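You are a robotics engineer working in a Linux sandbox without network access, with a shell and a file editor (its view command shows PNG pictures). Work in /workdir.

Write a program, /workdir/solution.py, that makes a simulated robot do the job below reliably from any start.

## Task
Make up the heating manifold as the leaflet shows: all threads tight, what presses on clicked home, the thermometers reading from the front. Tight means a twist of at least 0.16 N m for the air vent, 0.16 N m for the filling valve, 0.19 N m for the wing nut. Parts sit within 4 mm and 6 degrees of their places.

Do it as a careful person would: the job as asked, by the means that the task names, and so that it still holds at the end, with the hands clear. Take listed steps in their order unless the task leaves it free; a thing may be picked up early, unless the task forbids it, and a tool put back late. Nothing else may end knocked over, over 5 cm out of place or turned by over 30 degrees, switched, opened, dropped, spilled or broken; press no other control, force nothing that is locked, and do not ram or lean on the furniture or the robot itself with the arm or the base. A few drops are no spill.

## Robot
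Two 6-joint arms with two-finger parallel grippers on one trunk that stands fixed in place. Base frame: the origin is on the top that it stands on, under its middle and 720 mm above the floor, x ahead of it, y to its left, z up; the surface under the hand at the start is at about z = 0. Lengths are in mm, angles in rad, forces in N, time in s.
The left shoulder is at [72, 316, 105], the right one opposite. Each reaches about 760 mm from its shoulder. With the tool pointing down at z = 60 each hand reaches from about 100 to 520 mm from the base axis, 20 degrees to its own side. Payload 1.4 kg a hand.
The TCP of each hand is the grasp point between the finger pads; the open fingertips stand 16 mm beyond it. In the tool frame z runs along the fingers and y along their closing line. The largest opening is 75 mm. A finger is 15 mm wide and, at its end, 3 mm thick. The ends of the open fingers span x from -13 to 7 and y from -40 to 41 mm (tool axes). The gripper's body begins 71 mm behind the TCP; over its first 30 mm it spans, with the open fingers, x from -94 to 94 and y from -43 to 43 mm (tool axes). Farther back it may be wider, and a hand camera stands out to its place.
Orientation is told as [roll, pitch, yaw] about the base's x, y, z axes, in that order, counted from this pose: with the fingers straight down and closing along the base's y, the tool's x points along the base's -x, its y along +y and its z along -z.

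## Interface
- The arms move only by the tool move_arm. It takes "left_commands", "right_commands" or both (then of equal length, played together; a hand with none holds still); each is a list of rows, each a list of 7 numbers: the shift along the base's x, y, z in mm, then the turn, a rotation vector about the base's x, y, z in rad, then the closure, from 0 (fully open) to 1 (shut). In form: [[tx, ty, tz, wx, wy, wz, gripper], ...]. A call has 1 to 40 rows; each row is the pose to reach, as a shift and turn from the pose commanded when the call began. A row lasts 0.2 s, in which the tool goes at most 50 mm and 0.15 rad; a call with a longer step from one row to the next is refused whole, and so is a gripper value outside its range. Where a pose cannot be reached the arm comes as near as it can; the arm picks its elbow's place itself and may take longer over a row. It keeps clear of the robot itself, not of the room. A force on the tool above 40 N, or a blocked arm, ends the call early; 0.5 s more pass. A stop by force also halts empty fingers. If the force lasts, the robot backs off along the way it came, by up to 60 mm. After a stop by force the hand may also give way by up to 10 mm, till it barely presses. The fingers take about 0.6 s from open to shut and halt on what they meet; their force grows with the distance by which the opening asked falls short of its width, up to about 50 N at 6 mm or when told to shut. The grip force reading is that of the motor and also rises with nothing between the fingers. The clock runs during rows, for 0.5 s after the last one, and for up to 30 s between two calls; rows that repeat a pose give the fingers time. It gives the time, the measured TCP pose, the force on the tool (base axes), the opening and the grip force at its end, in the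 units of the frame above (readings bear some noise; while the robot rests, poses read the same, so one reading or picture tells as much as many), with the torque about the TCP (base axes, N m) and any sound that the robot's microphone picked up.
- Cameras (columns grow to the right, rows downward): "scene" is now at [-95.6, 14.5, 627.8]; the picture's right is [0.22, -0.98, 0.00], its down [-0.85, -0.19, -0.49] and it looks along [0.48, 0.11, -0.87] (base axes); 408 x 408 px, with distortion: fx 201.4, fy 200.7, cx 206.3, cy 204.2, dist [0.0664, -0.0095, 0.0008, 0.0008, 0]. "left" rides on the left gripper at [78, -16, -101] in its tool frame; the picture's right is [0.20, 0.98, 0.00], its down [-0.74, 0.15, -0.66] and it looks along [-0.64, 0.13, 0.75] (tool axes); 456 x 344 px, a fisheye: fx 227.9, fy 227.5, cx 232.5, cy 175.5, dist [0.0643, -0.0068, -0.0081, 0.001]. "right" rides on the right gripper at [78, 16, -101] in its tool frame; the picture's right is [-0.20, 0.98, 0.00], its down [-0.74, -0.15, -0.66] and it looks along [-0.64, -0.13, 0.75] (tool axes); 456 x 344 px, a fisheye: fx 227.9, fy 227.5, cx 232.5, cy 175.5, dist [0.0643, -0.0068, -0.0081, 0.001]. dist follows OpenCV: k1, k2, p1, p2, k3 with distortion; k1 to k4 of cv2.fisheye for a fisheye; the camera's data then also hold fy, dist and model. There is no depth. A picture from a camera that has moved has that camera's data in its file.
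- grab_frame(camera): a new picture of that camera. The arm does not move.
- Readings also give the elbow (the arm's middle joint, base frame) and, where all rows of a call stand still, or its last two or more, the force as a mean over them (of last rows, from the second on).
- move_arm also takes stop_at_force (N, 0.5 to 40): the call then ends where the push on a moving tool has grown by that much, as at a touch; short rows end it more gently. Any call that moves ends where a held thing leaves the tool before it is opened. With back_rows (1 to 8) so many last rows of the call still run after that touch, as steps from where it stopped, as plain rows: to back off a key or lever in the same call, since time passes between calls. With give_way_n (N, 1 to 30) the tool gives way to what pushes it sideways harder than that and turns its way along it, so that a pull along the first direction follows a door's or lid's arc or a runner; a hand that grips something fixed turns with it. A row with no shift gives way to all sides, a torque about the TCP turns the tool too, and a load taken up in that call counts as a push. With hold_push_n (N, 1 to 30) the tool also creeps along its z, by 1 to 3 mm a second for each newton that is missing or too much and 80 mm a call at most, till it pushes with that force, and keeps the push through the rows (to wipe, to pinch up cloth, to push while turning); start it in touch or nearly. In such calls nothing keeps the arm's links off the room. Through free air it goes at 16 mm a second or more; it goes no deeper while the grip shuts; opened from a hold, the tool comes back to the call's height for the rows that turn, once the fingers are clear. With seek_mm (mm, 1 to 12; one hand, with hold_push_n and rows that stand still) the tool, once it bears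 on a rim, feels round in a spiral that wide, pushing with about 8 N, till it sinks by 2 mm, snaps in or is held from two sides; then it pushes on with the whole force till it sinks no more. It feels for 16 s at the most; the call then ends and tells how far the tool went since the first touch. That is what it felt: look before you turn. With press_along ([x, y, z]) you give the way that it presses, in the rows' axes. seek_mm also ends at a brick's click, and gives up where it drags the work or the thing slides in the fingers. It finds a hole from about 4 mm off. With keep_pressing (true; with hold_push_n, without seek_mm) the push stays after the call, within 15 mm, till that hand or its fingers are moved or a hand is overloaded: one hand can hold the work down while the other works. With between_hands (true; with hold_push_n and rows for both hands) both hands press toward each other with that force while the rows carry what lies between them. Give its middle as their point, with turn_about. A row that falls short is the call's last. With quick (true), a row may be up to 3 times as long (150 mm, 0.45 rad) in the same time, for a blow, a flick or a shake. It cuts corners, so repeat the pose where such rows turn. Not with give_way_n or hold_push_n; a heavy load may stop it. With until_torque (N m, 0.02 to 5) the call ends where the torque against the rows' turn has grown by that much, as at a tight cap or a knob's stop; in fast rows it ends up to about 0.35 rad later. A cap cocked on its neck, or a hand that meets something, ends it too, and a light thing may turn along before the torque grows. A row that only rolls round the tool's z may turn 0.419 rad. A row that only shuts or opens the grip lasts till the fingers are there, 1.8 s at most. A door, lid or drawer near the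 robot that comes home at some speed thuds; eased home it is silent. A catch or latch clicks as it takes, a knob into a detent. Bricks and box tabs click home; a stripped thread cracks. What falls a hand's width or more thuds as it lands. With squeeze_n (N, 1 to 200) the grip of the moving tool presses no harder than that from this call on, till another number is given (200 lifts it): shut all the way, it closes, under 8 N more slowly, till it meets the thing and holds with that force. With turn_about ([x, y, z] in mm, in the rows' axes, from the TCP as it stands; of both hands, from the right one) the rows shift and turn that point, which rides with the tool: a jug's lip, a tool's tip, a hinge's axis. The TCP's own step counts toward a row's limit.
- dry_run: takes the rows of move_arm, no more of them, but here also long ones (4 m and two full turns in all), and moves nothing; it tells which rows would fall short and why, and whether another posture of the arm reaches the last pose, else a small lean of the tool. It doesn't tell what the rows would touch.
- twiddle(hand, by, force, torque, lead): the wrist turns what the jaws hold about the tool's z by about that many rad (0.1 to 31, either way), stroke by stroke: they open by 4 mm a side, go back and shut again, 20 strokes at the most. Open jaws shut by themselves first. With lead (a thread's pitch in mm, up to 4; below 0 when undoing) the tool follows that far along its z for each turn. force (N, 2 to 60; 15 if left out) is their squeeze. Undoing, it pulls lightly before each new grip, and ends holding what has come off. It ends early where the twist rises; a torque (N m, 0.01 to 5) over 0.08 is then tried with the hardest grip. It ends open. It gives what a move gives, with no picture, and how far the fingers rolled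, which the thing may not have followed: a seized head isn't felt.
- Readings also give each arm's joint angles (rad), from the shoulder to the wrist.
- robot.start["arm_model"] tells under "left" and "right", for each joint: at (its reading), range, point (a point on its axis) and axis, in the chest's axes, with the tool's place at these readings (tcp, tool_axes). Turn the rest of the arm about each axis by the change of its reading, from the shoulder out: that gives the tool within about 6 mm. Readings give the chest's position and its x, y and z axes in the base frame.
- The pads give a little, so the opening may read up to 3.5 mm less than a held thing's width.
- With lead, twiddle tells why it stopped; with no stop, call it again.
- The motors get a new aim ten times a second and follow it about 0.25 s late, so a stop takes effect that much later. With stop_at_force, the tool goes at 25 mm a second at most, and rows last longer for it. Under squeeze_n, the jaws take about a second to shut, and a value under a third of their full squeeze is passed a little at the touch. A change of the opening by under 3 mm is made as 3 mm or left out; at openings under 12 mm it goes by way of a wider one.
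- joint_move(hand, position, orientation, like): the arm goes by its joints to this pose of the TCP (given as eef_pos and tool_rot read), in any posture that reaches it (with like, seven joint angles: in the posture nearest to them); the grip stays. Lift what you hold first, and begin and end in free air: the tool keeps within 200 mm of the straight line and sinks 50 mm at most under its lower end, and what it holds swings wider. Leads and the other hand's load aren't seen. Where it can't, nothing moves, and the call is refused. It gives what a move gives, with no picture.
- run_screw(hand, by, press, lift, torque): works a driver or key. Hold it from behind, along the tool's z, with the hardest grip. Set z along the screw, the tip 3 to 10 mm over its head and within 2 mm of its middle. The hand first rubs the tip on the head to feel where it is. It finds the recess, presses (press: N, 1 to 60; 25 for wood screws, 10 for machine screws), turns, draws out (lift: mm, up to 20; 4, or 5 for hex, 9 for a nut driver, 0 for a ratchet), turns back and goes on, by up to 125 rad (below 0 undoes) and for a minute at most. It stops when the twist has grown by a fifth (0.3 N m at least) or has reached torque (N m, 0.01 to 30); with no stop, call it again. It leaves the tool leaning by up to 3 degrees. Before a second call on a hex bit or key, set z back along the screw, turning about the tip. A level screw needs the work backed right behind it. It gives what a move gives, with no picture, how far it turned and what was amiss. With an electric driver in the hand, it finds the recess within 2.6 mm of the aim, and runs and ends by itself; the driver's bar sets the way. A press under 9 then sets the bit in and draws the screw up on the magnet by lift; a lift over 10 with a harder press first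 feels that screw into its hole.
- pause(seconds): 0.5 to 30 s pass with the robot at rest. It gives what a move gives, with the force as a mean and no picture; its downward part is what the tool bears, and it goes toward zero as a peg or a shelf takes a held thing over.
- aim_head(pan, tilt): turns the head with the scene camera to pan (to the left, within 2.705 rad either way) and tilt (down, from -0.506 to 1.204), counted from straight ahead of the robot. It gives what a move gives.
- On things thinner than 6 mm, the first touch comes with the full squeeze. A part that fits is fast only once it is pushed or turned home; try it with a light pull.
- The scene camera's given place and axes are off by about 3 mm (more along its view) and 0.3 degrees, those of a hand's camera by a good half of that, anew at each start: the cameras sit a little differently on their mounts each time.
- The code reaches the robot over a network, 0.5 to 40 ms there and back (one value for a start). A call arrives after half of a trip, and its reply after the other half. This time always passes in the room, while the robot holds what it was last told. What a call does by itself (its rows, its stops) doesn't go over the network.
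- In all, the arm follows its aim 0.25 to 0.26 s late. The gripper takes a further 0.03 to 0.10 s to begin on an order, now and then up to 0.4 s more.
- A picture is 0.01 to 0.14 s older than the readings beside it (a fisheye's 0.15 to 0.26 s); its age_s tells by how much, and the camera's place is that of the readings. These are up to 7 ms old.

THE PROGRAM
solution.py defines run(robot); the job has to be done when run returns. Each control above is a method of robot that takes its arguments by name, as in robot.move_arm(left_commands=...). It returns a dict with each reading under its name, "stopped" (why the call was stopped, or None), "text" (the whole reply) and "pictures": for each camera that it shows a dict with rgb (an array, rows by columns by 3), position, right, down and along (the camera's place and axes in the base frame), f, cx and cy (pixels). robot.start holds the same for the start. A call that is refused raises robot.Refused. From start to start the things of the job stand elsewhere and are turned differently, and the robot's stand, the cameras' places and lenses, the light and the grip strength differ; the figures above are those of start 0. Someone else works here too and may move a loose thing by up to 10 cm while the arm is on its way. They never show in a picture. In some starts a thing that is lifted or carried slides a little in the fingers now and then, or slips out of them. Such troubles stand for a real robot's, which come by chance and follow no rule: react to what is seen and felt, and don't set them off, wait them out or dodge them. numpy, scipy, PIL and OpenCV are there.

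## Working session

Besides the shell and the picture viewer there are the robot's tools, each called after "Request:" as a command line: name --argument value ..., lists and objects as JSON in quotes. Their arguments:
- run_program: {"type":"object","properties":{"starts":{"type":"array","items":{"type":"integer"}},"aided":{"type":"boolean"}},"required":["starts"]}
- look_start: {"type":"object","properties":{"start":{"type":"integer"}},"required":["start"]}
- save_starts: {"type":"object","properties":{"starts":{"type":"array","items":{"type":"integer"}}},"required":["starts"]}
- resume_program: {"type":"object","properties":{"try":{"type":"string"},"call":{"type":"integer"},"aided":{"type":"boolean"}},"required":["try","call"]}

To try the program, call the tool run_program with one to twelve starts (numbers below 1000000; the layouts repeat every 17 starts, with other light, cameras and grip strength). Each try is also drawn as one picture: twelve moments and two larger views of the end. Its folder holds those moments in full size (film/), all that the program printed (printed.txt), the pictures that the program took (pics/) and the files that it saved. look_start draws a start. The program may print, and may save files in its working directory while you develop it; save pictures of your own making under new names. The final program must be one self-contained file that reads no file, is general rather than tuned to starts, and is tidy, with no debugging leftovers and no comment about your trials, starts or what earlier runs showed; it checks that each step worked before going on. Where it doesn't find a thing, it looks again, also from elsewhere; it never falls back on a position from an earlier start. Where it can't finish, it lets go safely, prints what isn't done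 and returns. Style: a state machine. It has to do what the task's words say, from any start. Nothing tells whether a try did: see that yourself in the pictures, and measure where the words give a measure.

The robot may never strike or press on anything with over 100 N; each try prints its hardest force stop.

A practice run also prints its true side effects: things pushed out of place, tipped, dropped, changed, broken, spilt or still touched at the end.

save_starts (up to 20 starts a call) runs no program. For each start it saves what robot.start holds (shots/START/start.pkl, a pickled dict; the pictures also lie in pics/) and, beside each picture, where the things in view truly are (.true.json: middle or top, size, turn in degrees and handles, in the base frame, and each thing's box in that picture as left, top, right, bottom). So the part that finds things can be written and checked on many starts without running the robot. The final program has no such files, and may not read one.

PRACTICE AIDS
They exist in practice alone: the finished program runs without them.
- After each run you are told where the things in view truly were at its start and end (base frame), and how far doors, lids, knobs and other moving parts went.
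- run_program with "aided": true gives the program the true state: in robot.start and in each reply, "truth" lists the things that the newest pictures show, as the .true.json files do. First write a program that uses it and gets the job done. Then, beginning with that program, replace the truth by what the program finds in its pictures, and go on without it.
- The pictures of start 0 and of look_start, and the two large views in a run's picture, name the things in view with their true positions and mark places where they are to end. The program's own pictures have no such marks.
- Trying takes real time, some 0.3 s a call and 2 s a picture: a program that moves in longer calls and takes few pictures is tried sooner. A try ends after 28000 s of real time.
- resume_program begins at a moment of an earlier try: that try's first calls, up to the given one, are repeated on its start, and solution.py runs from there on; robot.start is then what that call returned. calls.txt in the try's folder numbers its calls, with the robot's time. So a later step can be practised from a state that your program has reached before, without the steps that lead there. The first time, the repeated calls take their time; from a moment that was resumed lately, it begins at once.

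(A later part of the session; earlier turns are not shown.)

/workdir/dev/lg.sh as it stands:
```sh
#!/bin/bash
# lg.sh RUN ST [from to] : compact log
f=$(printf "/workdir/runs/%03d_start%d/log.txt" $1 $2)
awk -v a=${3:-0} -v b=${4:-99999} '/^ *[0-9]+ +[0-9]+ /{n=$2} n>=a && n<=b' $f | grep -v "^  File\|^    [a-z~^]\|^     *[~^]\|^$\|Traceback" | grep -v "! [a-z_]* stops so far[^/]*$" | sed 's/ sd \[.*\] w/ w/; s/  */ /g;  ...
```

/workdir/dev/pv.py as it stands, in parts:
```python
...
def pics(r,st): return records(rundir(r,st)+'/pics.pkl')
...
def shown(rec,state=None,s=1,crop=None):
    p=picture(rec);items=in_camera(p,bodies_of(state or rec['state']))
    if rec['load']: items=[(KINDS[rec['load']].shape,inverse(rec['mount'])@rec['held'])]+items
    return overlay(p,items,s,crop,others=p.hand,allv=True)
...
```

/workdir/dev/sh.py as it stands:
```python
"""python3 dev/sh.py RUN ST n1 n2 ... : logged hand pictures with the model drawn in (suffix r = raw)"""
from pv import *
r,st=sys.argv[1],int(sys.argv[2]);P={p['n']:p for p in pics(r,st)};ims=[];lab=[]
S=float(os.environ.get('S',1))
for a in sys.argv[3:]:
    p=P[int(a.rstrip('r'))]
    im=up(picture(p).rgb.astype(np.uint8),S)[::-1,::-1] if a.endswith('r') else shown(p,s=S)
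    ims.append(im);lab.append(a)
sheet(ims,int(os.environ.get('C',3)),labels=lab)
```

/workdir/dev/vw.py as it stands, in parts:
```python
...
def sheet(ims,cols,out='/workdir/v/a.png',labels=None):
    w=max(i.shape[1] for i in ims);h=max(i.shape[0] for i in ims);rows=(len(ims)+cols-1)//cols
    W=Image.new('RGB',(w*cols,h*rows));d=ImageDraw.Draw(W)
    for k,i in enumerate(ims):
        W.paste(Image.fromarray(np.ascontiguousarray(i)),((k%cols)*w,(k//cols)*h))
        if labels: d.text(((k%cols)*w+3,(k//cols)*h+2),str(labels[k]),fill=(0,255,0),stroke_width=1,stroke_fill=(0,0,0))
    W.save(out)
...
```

```bash
cd /workdir/dev; grep -n "def thermometer_kind" -A5 ../src/c_parts.py | cut -c1-200; for r in "17 0" "17 1" "17 2" "17 3" "17 7" "18 13" "18 15" "18 23" "18 28"; do W=150 ./lg.sh $r | grep " hold " | python3 -c "
import sys,re
prev=None
for l in sys.stdin:
    v=[float(x) for x in re.findall(r'-?\d*\.?\d+(?:e-?\d+)?',l[l.index('sup'):])]
    if v[0]!=v[1] or max(map(abs,v[3:6]))>2.6 or v[0]<0.5: print('$r',l.strip()[4:],'prev',prev)
    prev=v[0]
"; done | cut -c1-150
```

```text
208:def thermometer_kind(name, colour):
209-    return Kind(name, 1, thermometer_solids(colour), [((0, 0, 26), WHITE)], [((0, 0, 19), None, 40, 8)], 'press', 1, 10.8)
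210-
211-
212-KINDS = {kind.name: kind for kind in (
213-    bar_kind('red bar', RED, 7.5), bar_kind('blue bar', BLUE, 11.7),
17 0 384 hold blue bar sup .734 first .734 n 189 moved [1.9 0.2 3.4|.001 .004 .002] w 35.8 prev 0.885
17 0 427 hold clamp sup .602 first .497 n 25.7 moved [-8.6 -0.2 5.8|.001 -.261 .002] w 19.2 prev 0.633
17 0 430 hold clamp sup .704 first .445 n 55.9 moved [8.3 0.1 -5.7|.000 .254 -.000] w 19.2 prev 0.602
17 2 494 hold filling valve sup .908 first .532 n 34.3 moved [3.8 0.6 12.3|-.002 .256 -.001] w 28.8 prev 0.842
17 2 550 hold filling valve sup .844 first .559 n 36.8 moved [-4.1 0.3 -1.6|.003 -.156 -.000] w 28.8 prev 0.986
17 2  690 hold filling valve sup .833 first .833 n 40.2 moved [2.8 0.8 2.4|-.001 -.001 .001] w 28.8 prev 0.769
17 2  814 hold air vent sup .692 first .576 n 63.4 moved [-1.8 0.4 6.7|-.000 -.110 .003] w 31.8 prev 0.583
17 2  861 hold air vent sup .707 first .707 n 62.9 moved [3.0 -0.4 -1.0|-.005 .033 -.000] w 31.6 prev 0.785
17 3  758 hold wing nut sup .771 first .636 n 76.6 moved [1.5 -0.4 -1.6|-.001 -.037 -.034] w 42.5 prev 0.794
17 3  883 hold wing nut sup .986 first .986 n 120 moved [3.8 0.5 1.4|-.005 .022 -.013] w 42.3 prev 1.0
18 13 288 hold red bar sup .669 first .669 n 185 moved [2.1 -0.5 -3.8|.008 .015 -.003] w 35.9 prev 0.535
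18 13 361 hold clamp sup 0.54 first .455 n 41.4 moved [1.5 0.2 -3.3|.001 .041 -.001] w 19.2 prev 0.525
18 13 380 hold clamp sup .456 first .391 n 32.6 moved [7.9 -0.1 -3.7|-.005 -.036 -.014] w 19.4 prev 0.554
18 13 382 hold clamp sup .479 first .424 n 34.7 moved [7.9 -0.1 -3.7|-.005 -.037 -.015] w 19.4 prev 0.456
18 13 386 hold clamp sup .512 first .409 n 37.7 moved [8.4 -0.1 -4.0|-.006 -.039 -.015] w 19.4 prev 0.479
18 13  1310 hold flow meter sup .684 first .477 n 22.3 moved [2.4 0.1 1.5|.006 .140 -.002] w 26.8 prev 0.634
18 13  1426 hold flow meter sup .521 first .442 n 21.2 moved [1.3 0.1 -2.5|.004 -.031 -.000] w 26.6 prev 0.844
18 13  1432 hold flow meter sup .444 first .444 n 10.7 moved [0.4 -0.1 0.2|-.001 -.006 .000] w 26.6 prev 0.521
18 13  1725 hold filling valve sup .736 first .545 n 60 moved [5.3 -0.9 -7.0|.003 -.002 .000] w 28.3 prev 1.0
18 13  1729 hold filling valve sup .767 first .507 n 58.8 moved [-6.3 2.2 7.7|-.008 -.095 .019] w 28.3 prev 0.736
18 15 324 hold blue bar sup .702 first 0.33 n 196 moved [1.5 0.2 7.5|-.007 .003 .007] w 35.7 prev 0.72
18 15 361 hold clamp sup .446 first .446 n 44.9 moved [.019 -.012 0.01 -0 -.001 -0] w 19.1 prev 0.632
18 15 430 hold clamp sup .504 first .404 n 34.4 moved [1.1 -0.1 0.1|.000 -.011 -.005] w 19.2 prev 0.589
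18 15 436 hold clamp sup .541 first .343 n 35.2 moved [3.4 -0.2 -0.1|-.000 -.033 -.008] w 19.2 prev 0.504
18 15  779 hold wing nut sup .805 first .805 n 91.5 moved [3.2 -0.4 1.0|.014 .015 .099] w 42.4 prev 0.844
18 15  1670 hold wing nut sup .842 first .842 n 97.9 moved [3.8 0.7 2.0|.005 .004 .041] w 42.3 prev 0.81
18 15  1697 hold wing nut sup .844 first .844 n 93.1 moved [5.1 0.0 2.6|-.007 .026 -.057] w 42.4 prev 0.842
18 15  1741 hold flow meter sup 0.47 first .384 n 24.3 moved [13.4 -0.3 -0.9|-.000 .341 -.002] w 26.6 prev 0.689
18 15  1747 hold flow meter sup .447 first .447 n 11.8 moved [.069 .072 -.011 .002 -.001 -0] w 26.6 prev 0.47
18 15  2094 hold actuator sup .967 first .067 n 87.2 moved [6.7 -0.2 -0.1|.001 -.013 -.003] w 38.5 prev 0.731
18 15  2448 hold air vent sup .713 first .591 n 55.3 moved [-6.5 -0.1 2.3|-.007 -.075 .001] w 31.5 prev 0.693
18 23 511 hold clamp sup .463 first .463 n 34.5 moved [0.6 -0.2 -0.2|-.001 -.006 -.002] w 19.2 prev 0.559
18 23 518 hold clamp sup .441 first .441 n 32.7 moved [0.5 -0.1 0.3|.001 .012 .003] w 19.2 prev 0.538
18 23 529 hold clamp sup .613 first .468 n 31.6 moved [-9.0 0.2 2.9|-.003 -.027 -.009] w 19.2 prev 0.441
18 23 532 hold clamp sup .491 first .491 n 35.1 moved [1.0 -0.1 0.2|.000 .009 .001] w 19.2 prev 0.613
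18 23 535 hold clamp sup .464 first .464 n 32.7 moved [0.2 0.1 -0.0|-.002 -.010 -.006] w 19.2 prev 0.491
18 23  541 hold clamp sup .552 first .437 n 41.4 moved [7.7 -0.5 -2.0|.005 .025 .009] w 19.2 prev 0.464
18 23  556 hold clamp sup .543 first .461 n 40.7 moved [8.0 -0.0 -3.3|.002 .028 .010] w 19.2 prev 0.552
18 23  559 hold clamp sup .565 first .479 n 42.6 moved [6.1 -0.4 -2.1|.002 -.008 -.003] w 19.2 prev 0.543
18 23  564 hold clamp sup .454 first .454 n 32.6 moved [0.15 .032 -.138 -.001 -.004 -.003] w 19.2 prev 0.565
18 23  567 hold clamp sup .556 first .472 n 41.6 moved [6.9 -0.2 -2.2|.002 .017 .006] w 19.2 prev 0.454
18 23  586 hold clamp sup .388 first .388 n 28.5 moved [0.3 0.0 -0.1|-.001 -.009 -.002] w 19.2 prev 0.53
18 23  592 hold clamp sup .521 first .453 n 38.8 moved [6.9 -0.0 -2.6|.002 .019 .007] w 19.2 prev 0.504
18 23  611 hold clamp sup .406 first .406 n 30 moved [0.2 0.0 -0.2|-.002 -.008 -.005] w 19.2 prev 0.551
18 23  614 hold clamp sup .485 first .485 n 35.8 moved [0.0 0.2 0.0|-.003 -.008 -.010] w 19.2 prev 0.406
18 23  618 hold clamp sup .576 first .459 n 43.5 moved [6.7 -0.6 -1.1|.006 .030 .010] w 19.2 prev 0.485
18 23  636 hold clamp sup .447 first .375 n 33.7 moved [7.6 -0.3 -1.9|.003 .047 .014] w 19.2 prev 0.623
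18 23  638 hold clamp sup .467 first .467 n 34.2 moved [-0.3 0.2 -0.1|-.002 -.015 -.008] w 19.2 prev 0.447
18 23  645 hold clamp sup .546 first 0.42 n 41.8 moved [6.6 -0.6 -1.0|.005 .035 .012] w 19.2 prev 0.467
18 23  660 hold clamp sup 0.66 first .541 n 30.5 moved [-4.3 0.5 -0.9|-.003 -.062 -.017] w 19.2 prev 0.546
18 23  666 hold clamp sup .513 first .406 n 39.2 moved [9.5 -0.9 0.3|.005 .052 .009] w 19.2 prev 0.66
18 23  668 hold clamp sup .532 first .435 n 40.9 moved [8.1 -0.6 -0.7|.004 .032 .006] w 19.2 prev 0.513
18 23  675 hold clamp sup 0.47 first 0.47 n 35.1 moved [0.4 0.0 0.7|.001 .019 .003] w 19.2 prev 0.532
18 23  690 hold clamp sup .538 first 0.45 n 41.1 moved [8.7 -0.1 -3.3|.001 .020 .008] w 19.2 prev 0.47
18 23  693 hold clamp sup .538 first .418 n 40.2 moved [9.7 -0.4 -2.5|.002 .045 .016] w 19.2 prev 0.538
18 23  696 hold clamp sup .566 first .481 n 43 moved [9.4 -0.8 -1.3|.007 .045 .015] w 19.2 prev 0.538
18 23  699 hold clamp sup .585 first .452 n 44.7 moved [8.8 -0.7 -1.4|.006 .031 .011] w 19.2 prev 0.566
18 23  714 hold clamp sup .551 first .442 n 42 moved [7.5 -0.4 -2.1|.001 -.010 -.003] w 19.2 prev 0.585
18 23  717 hold clamp sup .494 first .412 n 38.5 moved [8.1 -0.1 -2.9|-.000 .002 .002] w 19.2 prev 0.551
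18 23  721 hold clamp sup .554 first .455 n 42.3 moved [9.1 -0.8 -1.3|.007 .038 .014] w 19.2 prev 0.494
18 23  724 hold clamp sup .531 first .456 n 39.9 moved [8.4 -0.4 -2.1|.003 .018 .009] w 19.2 prev 0.554
18 23  739 hold clamp sup .424 first .424 n 31.4 moved [-0.5 -0.0 0.0|.001 .002 .003] w 19.2 prev 0.531
18 23  742 hold clamp sup .535 first .411 n 40.5 moved [9.5 -0.2 -3.1|.002 .034 .015] w 19.2 prev 0.424
18 23  747 hold clamp sup .549 first .457 n 41.8 moved [8.8 -0.3 -2.5|.002 .024 .011] w 19.2 prev 0.535
18 23  750 hold clamp sup .554 first .468 n 42.2 moved [8.8 -0.3 -2.6|.002 .021 .011] w 19.2 prev 0.549
18 23  765 hold clamp sup .579 first .481 n 44.3 moved [9.7 -0.9 -1.3|.007 .040 .017] w 19.2 prev 0.554
18 23  768 hold clamp sup .545 first .474 n 42.1 moved [8.2 -0.3 -2.6|.001 .001 .003] w 19.2 prev 0.579
18 23  771 hold clamp sup .583 first .479 n 44.1 moved [8.5 -0.3 -2.6|.002 .018 .010] w 19.2 prev 0.545
18 23  775 hold clamp sup .551 first .429 n 43 moved [7.8 -0.1 -2.9|.001 -.004 .003] w 19.2 prev 0.583
18 23  790 hold clamp sup .588 first 0.51 n 45.1 moved [9.3 -0.8 -1.5|.006 .025 .012] w 19.2 prev 0.551
18 23  793 hold clamp sup 0.5 first 0.43 n 38.4 moved [8.8 -0.3 -2.7|.001 .015 .010] w 19.2 prev 0.588
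18 23  799 hold clamp sup .571 first 0.46 n 43.8 moved [8.4 -0.3 -2.5|.002 .014 .010] w 19.2 prev 0.5
18 23  805 hold clamp sup .581 first .509 n 44.8 moved [9.7 -1.0 -1.0|.008 .039 .018] w 19.2 prev 0.571
18 23  820 hold clamp sup .562 first .438 n 43.8 moved [8.4 -0.0 -3.4|.001 -.002 .005] w 19.2 prev 0.581
18 23  827 hold clamp sup .585 first .441 n 44.5 moved [9.3 -0.7 -1.3|-.001 .022 .015] w 19.2 prev 0.562
18 23  856 hold clamp sup .486 first .486 n 35.1 moved [0.3 -0.2 -0.8|.000 .026 .000] w 19.2 prev 0.59
18 23  875 hold clamp sup .441 first .441 n 30 moved [0.1 -0.0 -0.2|-.001 .002 -.003] w 19.2 prev 0.81
18 23  877 hold clamp sup .459 first .459 n 31.7 moved [0.1 -0.0 -0.2|-.002 .002 -.003] w 19.2 prev 0.441
18 23  979 hold wing nut sup .658 first .658 n 72.4 moved [3.3 -0.5 0.9|.009 .033 .052] w 42.2 prev 0.905
18 23  1253 hold wing nut sup .785 first .785 n 85.3 moved [3.5 -0.0 1.9|-.001 .023 -.010] w 42.2 prev 0.828
18 23  1309 hold wing nut sup .319 first .053 n 34.7 moved [4.8 -0.1 13.1|-.032 .142 -.029] w 3.2 prev 1.0
18 23  1440 hold wing nut sup 0.29 first 0.29 n 34.3 moved [1.0 0.2 0.7|.005 .007 -.022] w 42.2 prev 0.692
18 23  1494 hold wing nut sup .493 first .493 n 58.6 moved [-0.2 0.3 0.4|-.003 -.012 .005] w 42.2 prev 0.675
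18 23  1540 hold wing nut sup .436 first .436 n 51.1 moved [-0.1 0.4 0.4|.002 -.004 -.018] w 42.2 prev 0.846
18 23  1563 hold wing nut sup .475 first .475 n 58.3 moved [-0.3 0.5 0.4|-.010 -.006 .030] w 42.6 prev 0.708
18 23  1571 hold wing nut sup .451 first .451 n 53 moved [-1.0 0.4 -0.1|.006 -.007 -.032] w 42.2 prev 0.475
18 23  1665 hold wing nut sup .439 first .439 n 52.7 moved [0.1 0.4 0.6|-.000 -.004 -.006] w 42.6 prev 0.619
18 23  1695 hold wing nut sup .447 first .447 n 53 moved [0.4 0.4 0.8|.001 -.003 -.012] w 42.2 prev 0.886
18 23  2106 hold flow meter sup .492 first .492 n 19.3 moved [0.4 -0.1 -0.0|.002 .003 -.001] w 26.2 prev 0.659
18 23  2114 hold flow meter sup .453 first .453 n 10.8 moved [0.2 -0.0 0.4|-.000 -.018 -.000] w 26.2 prev 0.492
18 23  2595 hold filling valve sup .678 first .545 n 51.4 moved [-1.8 -0.7 4.7|.007 -.111 -.002] w 29.1 prev 0.952
18 28 313 hold control unit sup .719 first 0.56 n 35.8 moved [-0.8 -0.2 -2.6|-.003 -.043 .001] w 43.4 prev 0.86
18 28 438 hold clamp sup .562 first .376 n 39.5 moved [-5.8 -0.2 -1.4|-.000 .115 .014] w 19 prev 0.58
18 28 463 hold clamp sup .568 first .459 n 48.4 moved [0.4 0.3 -1.3|.002 .014 .005] w 19.2 prev 0.571
18 28  1368 hold flow meter sup .813 first .634 n 22 moved [-0.8 -0.1 0.6|.002 -.005 .000] w 26.7 prev 1.0
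18 28  2079 hold air vent sup .621 first .621 n 55.2 moved [2.7 -0.5 -0.6|-.002 .034 -.001] w 31.5 prev 1.0
```

```bash
cd /workdir/dev; cat zoom.py | head -30; W=130 ./lg.sh 18 23 497 565 | grep -v "STATE\|manifold sup\|scrub\|base sup"; S=1.3 C=3 timeout 100 python3 sh.py 18 23 511 529 541 511r 529r 541r
```

```text
"""zoom.py RUN ST kindword n1 n2 ... : crop round the (held or nearest) part, raw and with the model"""
from pv import *
r,st,word=sys.argv[1],int(sys.argv[2]),sys.argv[3];P=pics(r,st);ims=[];lab=[];H=int(os.environ.get('H',50));S=int(os.environ.get('S',3))
for a in sys.argv[4:]:
    i=next(i for i,p in enumerate(P) if p['n']==int(a));p=P[i];nx=P[min(i+1,len(P)-1)];pic=picture(p)
    if p['load']:
        rec=dict(p,held=nx['held'] if nx['load'] else p['held']);c=apply(inverse(p['mount'])@rec['held'],KINDS[p['load']].middle);state=p['state']
    else:
        rec=p;state=nx['state']
        c=min((apply(inverse(p['pose'])@T,KINDS[n].middle) for n,T,*_ in state['parts'] if word in n),key=length)
        state=dict(state,parts=[(n,T,m,pl,False) for n,T,m,pl,h in state['parts']])
    u,v=pic.pixels(c).astype(int);u=int(np.clip(u,H+15,441-H));v=int(np.clip(v,H,344-H));crop=(u-H-15,v-H,u+H+15,v+H)
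    ims+=[up(pic.rgb[crop[1]:crop[3],crop[0]:crop[2]].astype(np.uint8),S)[::-1,::-1],shown(rec,state,S,crop)];lab+=[a,a]
sheet(ims,int(os.environ.get('C',4)),labels=lab)
 933 500 remeasure clamp q 0.82 first 0.82 hidden False n 91.1 moved [-1.6 0.2 -0.3|.001 -.002 .009]
 936 502 remeasure clamp q .714 first .714 hidden False n 87.5 moved [-0.1 -0.7 -1.1|-.000 .002 -.006]
 941 505 grip clamp above -1.57 off [-1.1 1.5 -1.2|.008 -.007 -.008] width 19.2 of 20 loose False
 944 507 hold clamp sup .559 first .559 n 40.9 moved [0.6 -0.2 -0.5|-.001 .001 -.002] w 19.2
 950 511 hold clamp sup .463 first .463 n 34.5 moved [0.6 -0.2 -0.2|-.001 -.006 -.002] w 19.2
 950 511 SEEN [-0.3 -0.4 43.7|.056 -.106 .018] view -.108
 953 513 hold clamp sup .538 first .538 n 40.3 moved [-0.5 0.0 -0.4|-.001 -.014 -.002] w 19.2
 953 513 SEEN [-0.9 -0.3 30.2|.043 -.083 .010] view -.124
 958 515 steered [0.0 0.2 -0.0|-.035 .066 .002] from [1.5 0.5 -0.0|-.035 .062 -.010]
 962 517 lowered [-0.1 -0.5 22.8|.034 -.064 -.001] F 6.02
 962 518 hold clamp sup .441 first .441 n 32.7 moved [0.5 -0.1 0.3|.001 .012 .003] w 19.2
 962 518 SEEN [0.4 -0.5 23.1|.035 -.066 -.003] view -.141
 981 528 lowered [2.4 -2.3 -0.1|.003 -.019 .005] F 2.44
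 981 529 hold clamp sup .613 first .468 n 31.6 moved [-9.0 0.2 2.9|-.003 -.027 -.009] w 19.2
 981 529 SEEN [11.2 -2.2 -0.3|.003 -.045 .013] view -.155
 986 532 hold clamp sup .491 first .491 n 35.1 moved [1.0 -0.1 0.2|.000 .009 .001] w 19.2
 986 532 SEEN [13.5 -1.0 33.4|.037 -.122 .011] view -.133
 991 534 steered [0.5 0.5 -0.0|-.028 .052 .003] from [-12.8 1.4 -0.0|-.026 .093 -.011]
 991 535 hold clamp sup .464 first .464 n 32.7 moved [0.2 0.1 -0.0|-.002 -.010 -.006] w 19.2
 991 535 SEEN [0.6 -1.0 29.7|.035 -.084 .001] view -.149
 998 538 steered [0.4 0.0 -0.0|-.032 .062 .000] from [-0.0 1.3 -0.0|-.027 .064 -.001]
1002 540 lowered [0.8 -0.7 23.4|.030 -.066 -.003] F 6.41
1002 541 hold clamp sup .552 first .437 n 41.4 moved [7.7 -0.5 -2.0|.005 .025 .009] w 19.2
1002 541 SEEN [0.5 0.0 23.3|.032 -.064 .002] view -.156
1029 555 lowered [6.3 -0.6 23.7|.029 -.076 .003] F 6.19
1029 556 hold clamp sup .543 first .461 n 40.7 moved [8.0 -0.0 -3.3|.002 .028 .010] w 19.2
1029 556 SEEN [6.6 -0.8 23.4|.029 -.078 -.003] view -.156
1034 559 hold clamp sup .565 first .479 n 42.6 moved [6.1 -0.4 -2.1|.002 -.008 -.003] w 19.2
1034 559 SEEN [7.2 -0.6 29.0|.036 -.092 -.002] view -.154
1042 563 steered [.098 -.062 -0 -.033 .052 .004] from [-6.6 -0.3 -0.0|-.029 .074 .002]
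1042 564 hold clamp sup .454 first .454 n 32.6 moved [0.15 .032 -.138 -.001 -.004 -.003] w 19.2
1042 564 SEEN [0.3 -1.5 27.3|.035 -.070 -.001] view -.158
1042 564 steered [0.2 0.5 -0.0|-.030 .057 .001] from [0.2 0.5 -0.0|-.030 .057 .001]
```

View /workdir/v/a.png

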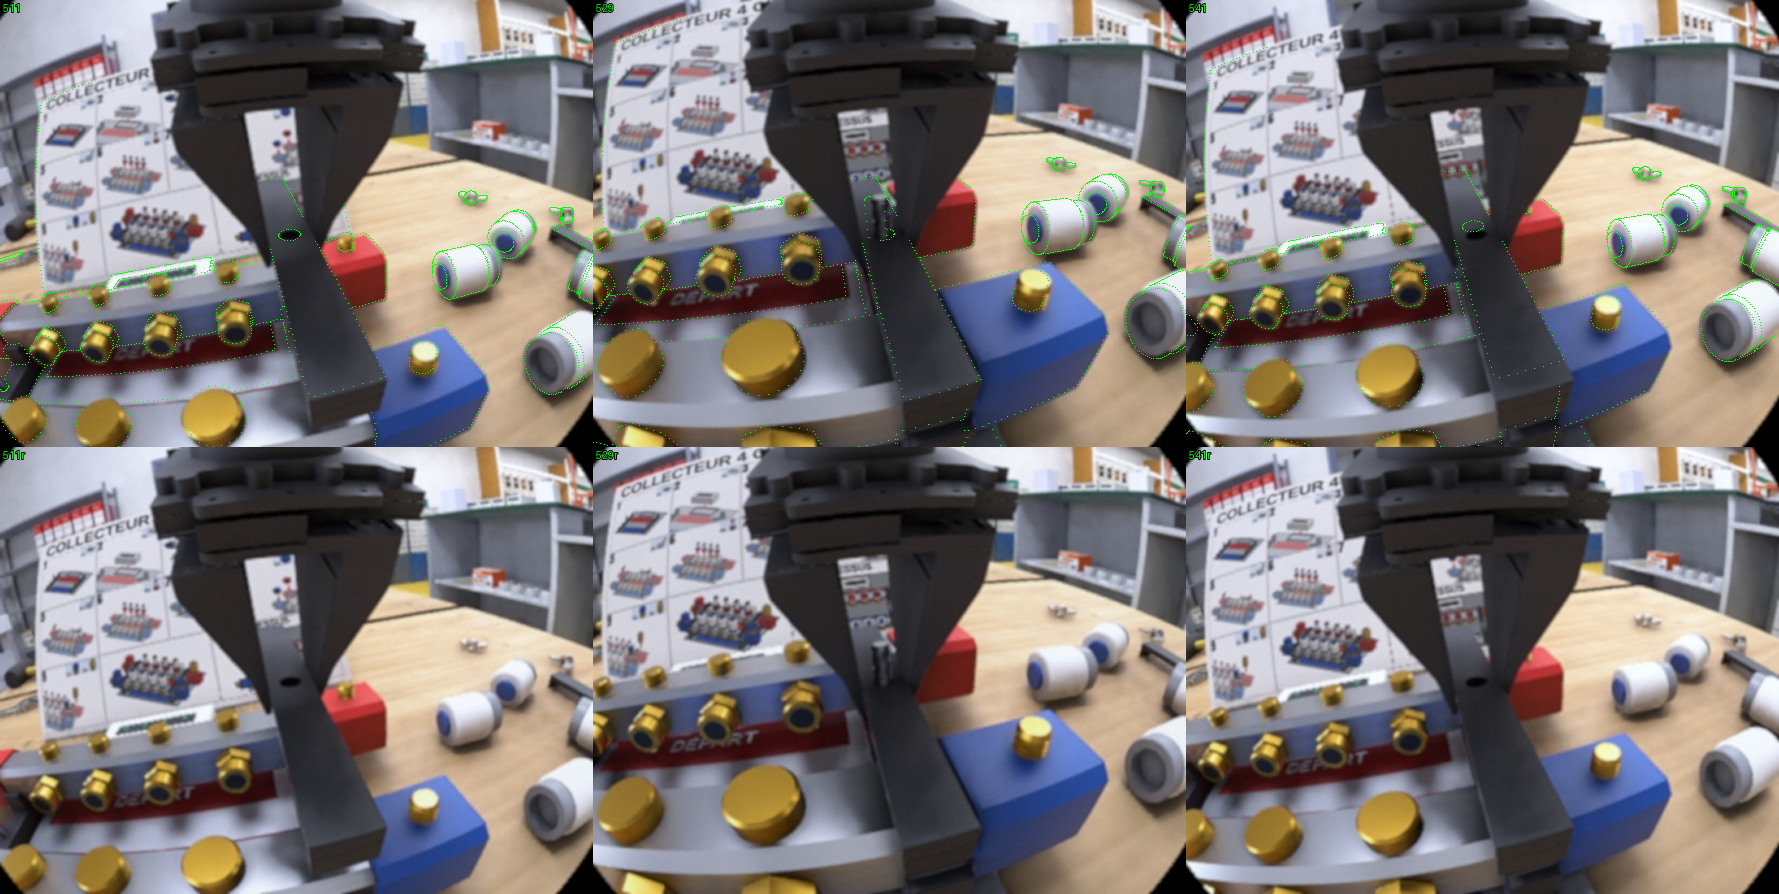

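```bash
cd /workdir/dev; F='grep -v STATE\|manifold.sup\|scrub\|base.sup\|SEEN\|steered\|checkpoint'; echo == 13; W=165 ./lg.sh 18 13 | awk '/DONE right wing nut/{f=1} /PLAN flow meter 1/{exit} f' | $F | head -32; echo == 15; W=165 ./lg.sh 18 15 | awk '/DONE right clamp/{f=1} /PLAN right wing nut/{exit} f' | $F | grep -v "remeasure \(actu\|wing\)" | head -50
```

```text
== 13
1364 739 DONE right wing nut
1364 739 PLAN left wing nut [664 -408 9.04] merit .469 right cost 18.9 final False tilt .785
1373 743 remeasure wing nut q .641 first .641 hidden False n 113 moved [-0.1 1.7 -0.9|.006 .018 .001]
1377 745 remeasure wing nut q .597 first .597 hidden False n 126 moved [-0.8 1.5 -0.8|-.002 .009 .002]
1381 747 grip wing nut above .927 off [0.6 0.6 0.9|.014 -.025 -.020] width 42.6 of 44 loose False
1383 748 ! move_arm stopped in row 9 (right hand): the held thing left the tool; the commanded pose is now the measured one
1383 748 TROUBLE the right arm was stopped (stopped in row 9 (right hand): the held thing left the tool; the commanded pose is now the measured one)
1388 751 NO PLAN left wing nut []
1578 857 PLAN left wing nut [70.8 -207 9.04] merit .274 left cost 17.7 final False tilt .785
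1578 858 ! dry_run left hand would fall short: row 7, 8 (row 7: the arm would meet the robot's body; short by 55.0 mm and .157 rad; no clear posture reaches the last
1578 858 TROUBLE the left arm has no clear way
1578 858 PLAN left wing nut [70.8 -207 9.04] merit .274 right cost 23 final False tilt .333
1606 861 ! dry_run right hand would fall short: row 12, 13 (row 12: the arm would meet the robot's body; short by 23.0 mm and .087 rad; no clear posture reaches the 
1606 862 ! dry_run right hand would fall short: row 14, 15 (row 14: the arm would meet the robot's body; short by 21.0 mm and .087 rad; no clear posture reaches the 
1606 863 ! dry_run right hand would fall short: row 14, 15 (row 14: the arm would meet the robot's body; short by 21.0 mm and .087 rad; no clear posture reaches the 
1606 864 ! dry_run right hand would fall short: row 15, 16 (row 15: the arm would meet the robot's body; short by 18.0 mm and .087 rad; no clear posture reaches the 
1606 865 ! dry_run right hand would fall short: row 14, 15 (row 14: the arm would meet the robot's body; short by 21.0 mm and .087 rad; no clear posture reaches the 
1606 865 TROUBLE the right arm has no clear way
1606 865 NO PLAN left wing nut [array([ 7.791, -206.51 , 9.045])]
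1802 970 PLAN left wing nut [77.9 -209 9.04] merit .245 right cost 16.3 final False tilt .393
1816 974 ! dry_run right hand would fall short: row 15, 16 (row 15: the arm would meet the robot's body; short by 16.0 mm and .087 rad; no clear posture reaches the 
1816 975 ! dry_run right hand would fall short: row 16, 17 (row 16: the arm would meet the robot's body; short by 16.0 mm and .087 rad; no clear posture reaches the 
1816 976 ! dry_run right hand would fall short: row 16, 17 (row 16: the arm would meet the robot's body; short by 17.0 mm and .087 rad; no clear posture reaches the 
1816 977 ! dry_run right hand would fall short: row 17, 18 (row 17: the arm would meet the robot's body; short by 18.0 mm and .087 rad; no clear posture reaches the 
1816 978 ! dry_run right hand would fall short: row 16, 17 (row 16: the arm would meet the robot's body; short by 15.0 mm and .087 rad; no clear posture reaches the 
1816 978 TROUBLE the right arm has no clear way
1816 978 NO PLAN left wing nut [array([ 77.902, -208.561, 9.045])]
2020 1088 PLAN left wing nut [77.1 212 9.04] merit .244 left cost 15.5 final False tilt .393
2020 1089 ! dry_run left hand would fall short: row 8, 9 (row 8: the arm would meet the robot's body; short by 30.0 mm and .192 rad; no clear posture reaches the las
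2020 1090 ! dry_run left hand would fall short: row 9, 10 (row 9: the arm would meet the robot's body; short by 29.0 mm and .175 rad; no clear posture reaches the la
2020 1091 ! dry_run left hand would fall short: row 10, 11 (row 10: the arm would meet the robot's body; short by 9.0 mm and 0.07 rad; no clear posture reaches the l
2020 1092 ! dry_run left hand would fall short: row 9, 10 (row 9: the arm would meet the robot's body; short by 29.0 mm and .175 rad; no clear posture reaches the la
== 15
 815 413 DONE right clamp
 815 413 PLAN left clamp [461 -557 8.53] merit 0.76 right cost .034 final True tilt .131
 823 417 remeasure clamp q .914 first .914 hidden False n 133 moved [2.2 4.4 -0.2|-.001 .006 .011]
 826 419 remeasure clamp q .932 first .932 hidden False n 113 moved [-2.1 -2.0 -0.0|.001 -.004 -.005]
 831 422 grip clamp above .839 off [-1.5 1.1 1.0|-.013 -.002 -.015] width 19.2 of 20 loose False
 833 424 hold clamp sup .921 first .921 n 76.9 moved [0.8 -0.0 -0.2|-.002 .001 -.010] w 19.2
 839 428 hold clamp sup .589 first .589 n 43.9 moved [.058 -0.02 -.141 0 .001 -0] w 19.2
 845 430 hold clamp sup .504 first .404 n 34.4 moved [1.1 -0.1 0.1|.000 -.011 -.005] w 19.2
 858 435 lowered [-0.2 1.1 23.7|.032 -.038 .006] F 4.2
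 858 436 hold clamp sup .541 first .343 n 35.2 moved [3.4 -0.2 -0.1|-.000 -.033 -.008] w 19.2
 870 441 lowered [-1.6 -2.0 1.3|-.003 .008 .006] F 1.98
 870 442 hold clamp sup .559 first .559 n 33.9 moved [.082 .013 .147 -0 -.004 .002] w 19.2
 877 445 seated clamp sup .406 n 47.8 off [-1.3 2.6 26.3|-.018 .031 .005]
 877 445 PLAN left clamp [400 -25.3 81.8] merit .932 right cost .124 final True tilt .231
 882 449 remeasure clamp q .348 first .348 hidden False n 43.4 moved [3.6 1.3 1.4|-.000 .002 -.005]
 885 451 remeasure clamp q .284 first .284 hidden False n 39.2 moved [-1.2 0.6 -1.5|.000 -.001 -.006]
 891 454 grip clamp above .032 off [0.7 0.4 -0.2|.020 .018 -.008] width 7 of 20 loose False
 894 456 TROUBLE the fingers did not close on the clamp as they should
 894 456 PLAN left clamp [404 -24 83.2] merit .932 left cost .297 final True tilt 0.36
 905 462 remeasure clamp q .215 first .215 hidden False n 25.4 moved [1.6 -2.8 -0.9|-.000 .004 .017]
 905 462 TROUBLE the clamp is not where it was
 905 462 NO PLAN left clamp [array([72.965, 287.958, 8.525])]
 966 510 NO PLAN left clamp [array([717.448, 296.199, 8.525])]
1067 585 NO PLAN left clamp [array([708.723, 105.832, 8.525])]
1082 595 NO PLAN left clamp [array([721.237, 281.449, 8.525])]
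1090 603 NO PLAN left clamp [array([716.899, 314.865, 8.525])]
1094 607 NO PLAN left clamp [array([72.329, 291.431, 8.525])]
1102 615 NO PLAN left clamp [array([725.782, 287.009, 8.525])]
1106 619 NO PLAN left clamp [array([72.263, 29.128, 8.525])]
1115 627 NO PLAN left clamp [array([721.886, 287.643, 8.525])]
```

```bash
cd /workdir/dev; F='grep -v STATE\|manifold.sup\|scrub\|base.sup\|SEEN\|steered\|checkpoint'; W=165 ./lg.sh 18 15 2285 2305 | $F;  W=165 ./lg.sh 18 15 2575 2592 | $F; W=165 ./lg.sh 18 15 | awk '/DONE filling/{f=1} f' | $F | head -24; timeout 100 python3 - <<'E'
from pv import *
ims=[];lab=[]
for st,ns in ((13,(745,)),(15,(445,2296,2586))):
    P={p['n']:p for p in pics('18',st)}
    for n in ns:
        n=min(P,key=lambda k:abs(k-n));p=P[n];ims.append(shown(p,s=1.3));lab.append('%d/%d'%(st,n))
P={p['n']:p for p in pics('18',13)}
for n in [k for k in P if k>751][:2]: ims.append(shown(P[n],s=1.3));lab.append('13/%d'%n)
sheet(ims,3,labels=lab)
E
```

```text
4128 2286 hold blue thermometer sup 1 first 1 n 37 moved [-.146 -.026 .023 .001 -.002 0] w 38.7
4128 2286 dial .474 turn 0
4139 2289 dial .518 turn 0
4139 2289 seated blue thermometer sup .932 n 53.5 off [0.1 0.6 2.4|-.005 .016 .001]
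4139 2289 DONE blue thermometer
4139 2289 PLAN filling valve [478 219 12.6] merit 0.66 left cost 7.88 final False tilt .765
4152 2293 remeasure filling valve q 0.68 first 0.68 hidden False n 55.1 moved [-1.4 3.3 1.7|.000 -.001 .051]
4156 2295 remeasure filling valve q .797 first .797 hidden False n 54.3 moved [-0.7 -2.9 1.0|.000 -.001 -.010]
4161 2298 grip filling valve above -.433 off [-0.9 -2.2 0.2|-.009 -.000 -.006] width 28.9 of 30 loose False
4163 2299 ! move_arm stopped in row 7 (left hand): the held thing left the tool; the commanded pose is now the measured one
4163 2299 TROUBLE the left arm was stopped (stopped in row 7 (left hand): the held thing left the tool; the commanded pose is now the measured one)
4168 2302 NO PLAN filling valve []
4608 2578 PLAN filling valve [478 218 15] merit .198 left cost 7.8 final False tilt .785
4614 2582 remeasure filling valve q .707 first .707 hidden False n 60.5 moved [0.1 2.2 -1.5|.001 -.004 -.005]
4617 2584 remeasure filling valve q .765 first .765 hidden False n 48 moved [-0.4 -0.4 0.9|-.001 .002 .003]
4624 2588 grip filling valve above .351 off [-0.4 -0.2 0.9|.004 -.000 .005] width 28.3 of 30 loose False
4626 2589 ! move_arm stopped in row 6 (left hand): the held thing left the tool; the commanded pose is now the measured one
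4626 2589 TROUBLE the left arm was stopped (stopped in row 6 (left hand): the held thing left the tool; the commanded pose is now the measured one)
4631 2592 NO PLAN filling valve []
5363 2963 DONE filling valve
5363 2963 NO PLAN air vent []
5514 3069 PLAN air vent [566 647 16.8] merit .208 left cost 9.03 final False tilt .795
5524 3075 remeasure air vent q .056 first .056 hidden False n 17.2 moved [14.4 -4.6 1.7|-.000 -.001 -.013]
5524 3075 TROUBLE the air vent is not where it was
5524 3075 NO PLAN air vent []
5671 3179 PLAN air vent [570 648 16.8] merit .075 left cost 9.84 final False tilt .795
5681 3185 remeasure air vent q 0 first 0 hidden False n 7.92 moved [2.7 0.5 0.4|.000 .000 .031]
5686 3187 remeasure air vent q 0 first 0 hidden False n 4.83 moved [-4.0 -2.9 -0.4|-.000 -.001 -.051]
5691 3190 grip air vent above -8.18 off [-7.7 1.3 -3.9|-.014 -.004 .006] width 0 of 33 loose False
5695 3192 TROUBLE the fingers did not close on the air vent as they should
5695 3192 NO PLAN air vent []
5839 3296 PLAN air vent [709 459 16.8] merit .146 left cost 23.1 final False tilt .853
5853 3303 remeasure air vent q .093 first .093 hidden False n 14.4 moved [13.3 5.9 0.9|.000 -.000 .023]
5853 3303 TROUBLE the air vent is not where it was
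5859 3307 END ['left clamp', 'air vent'] setbacks 14 cpu 924 rss 678
```

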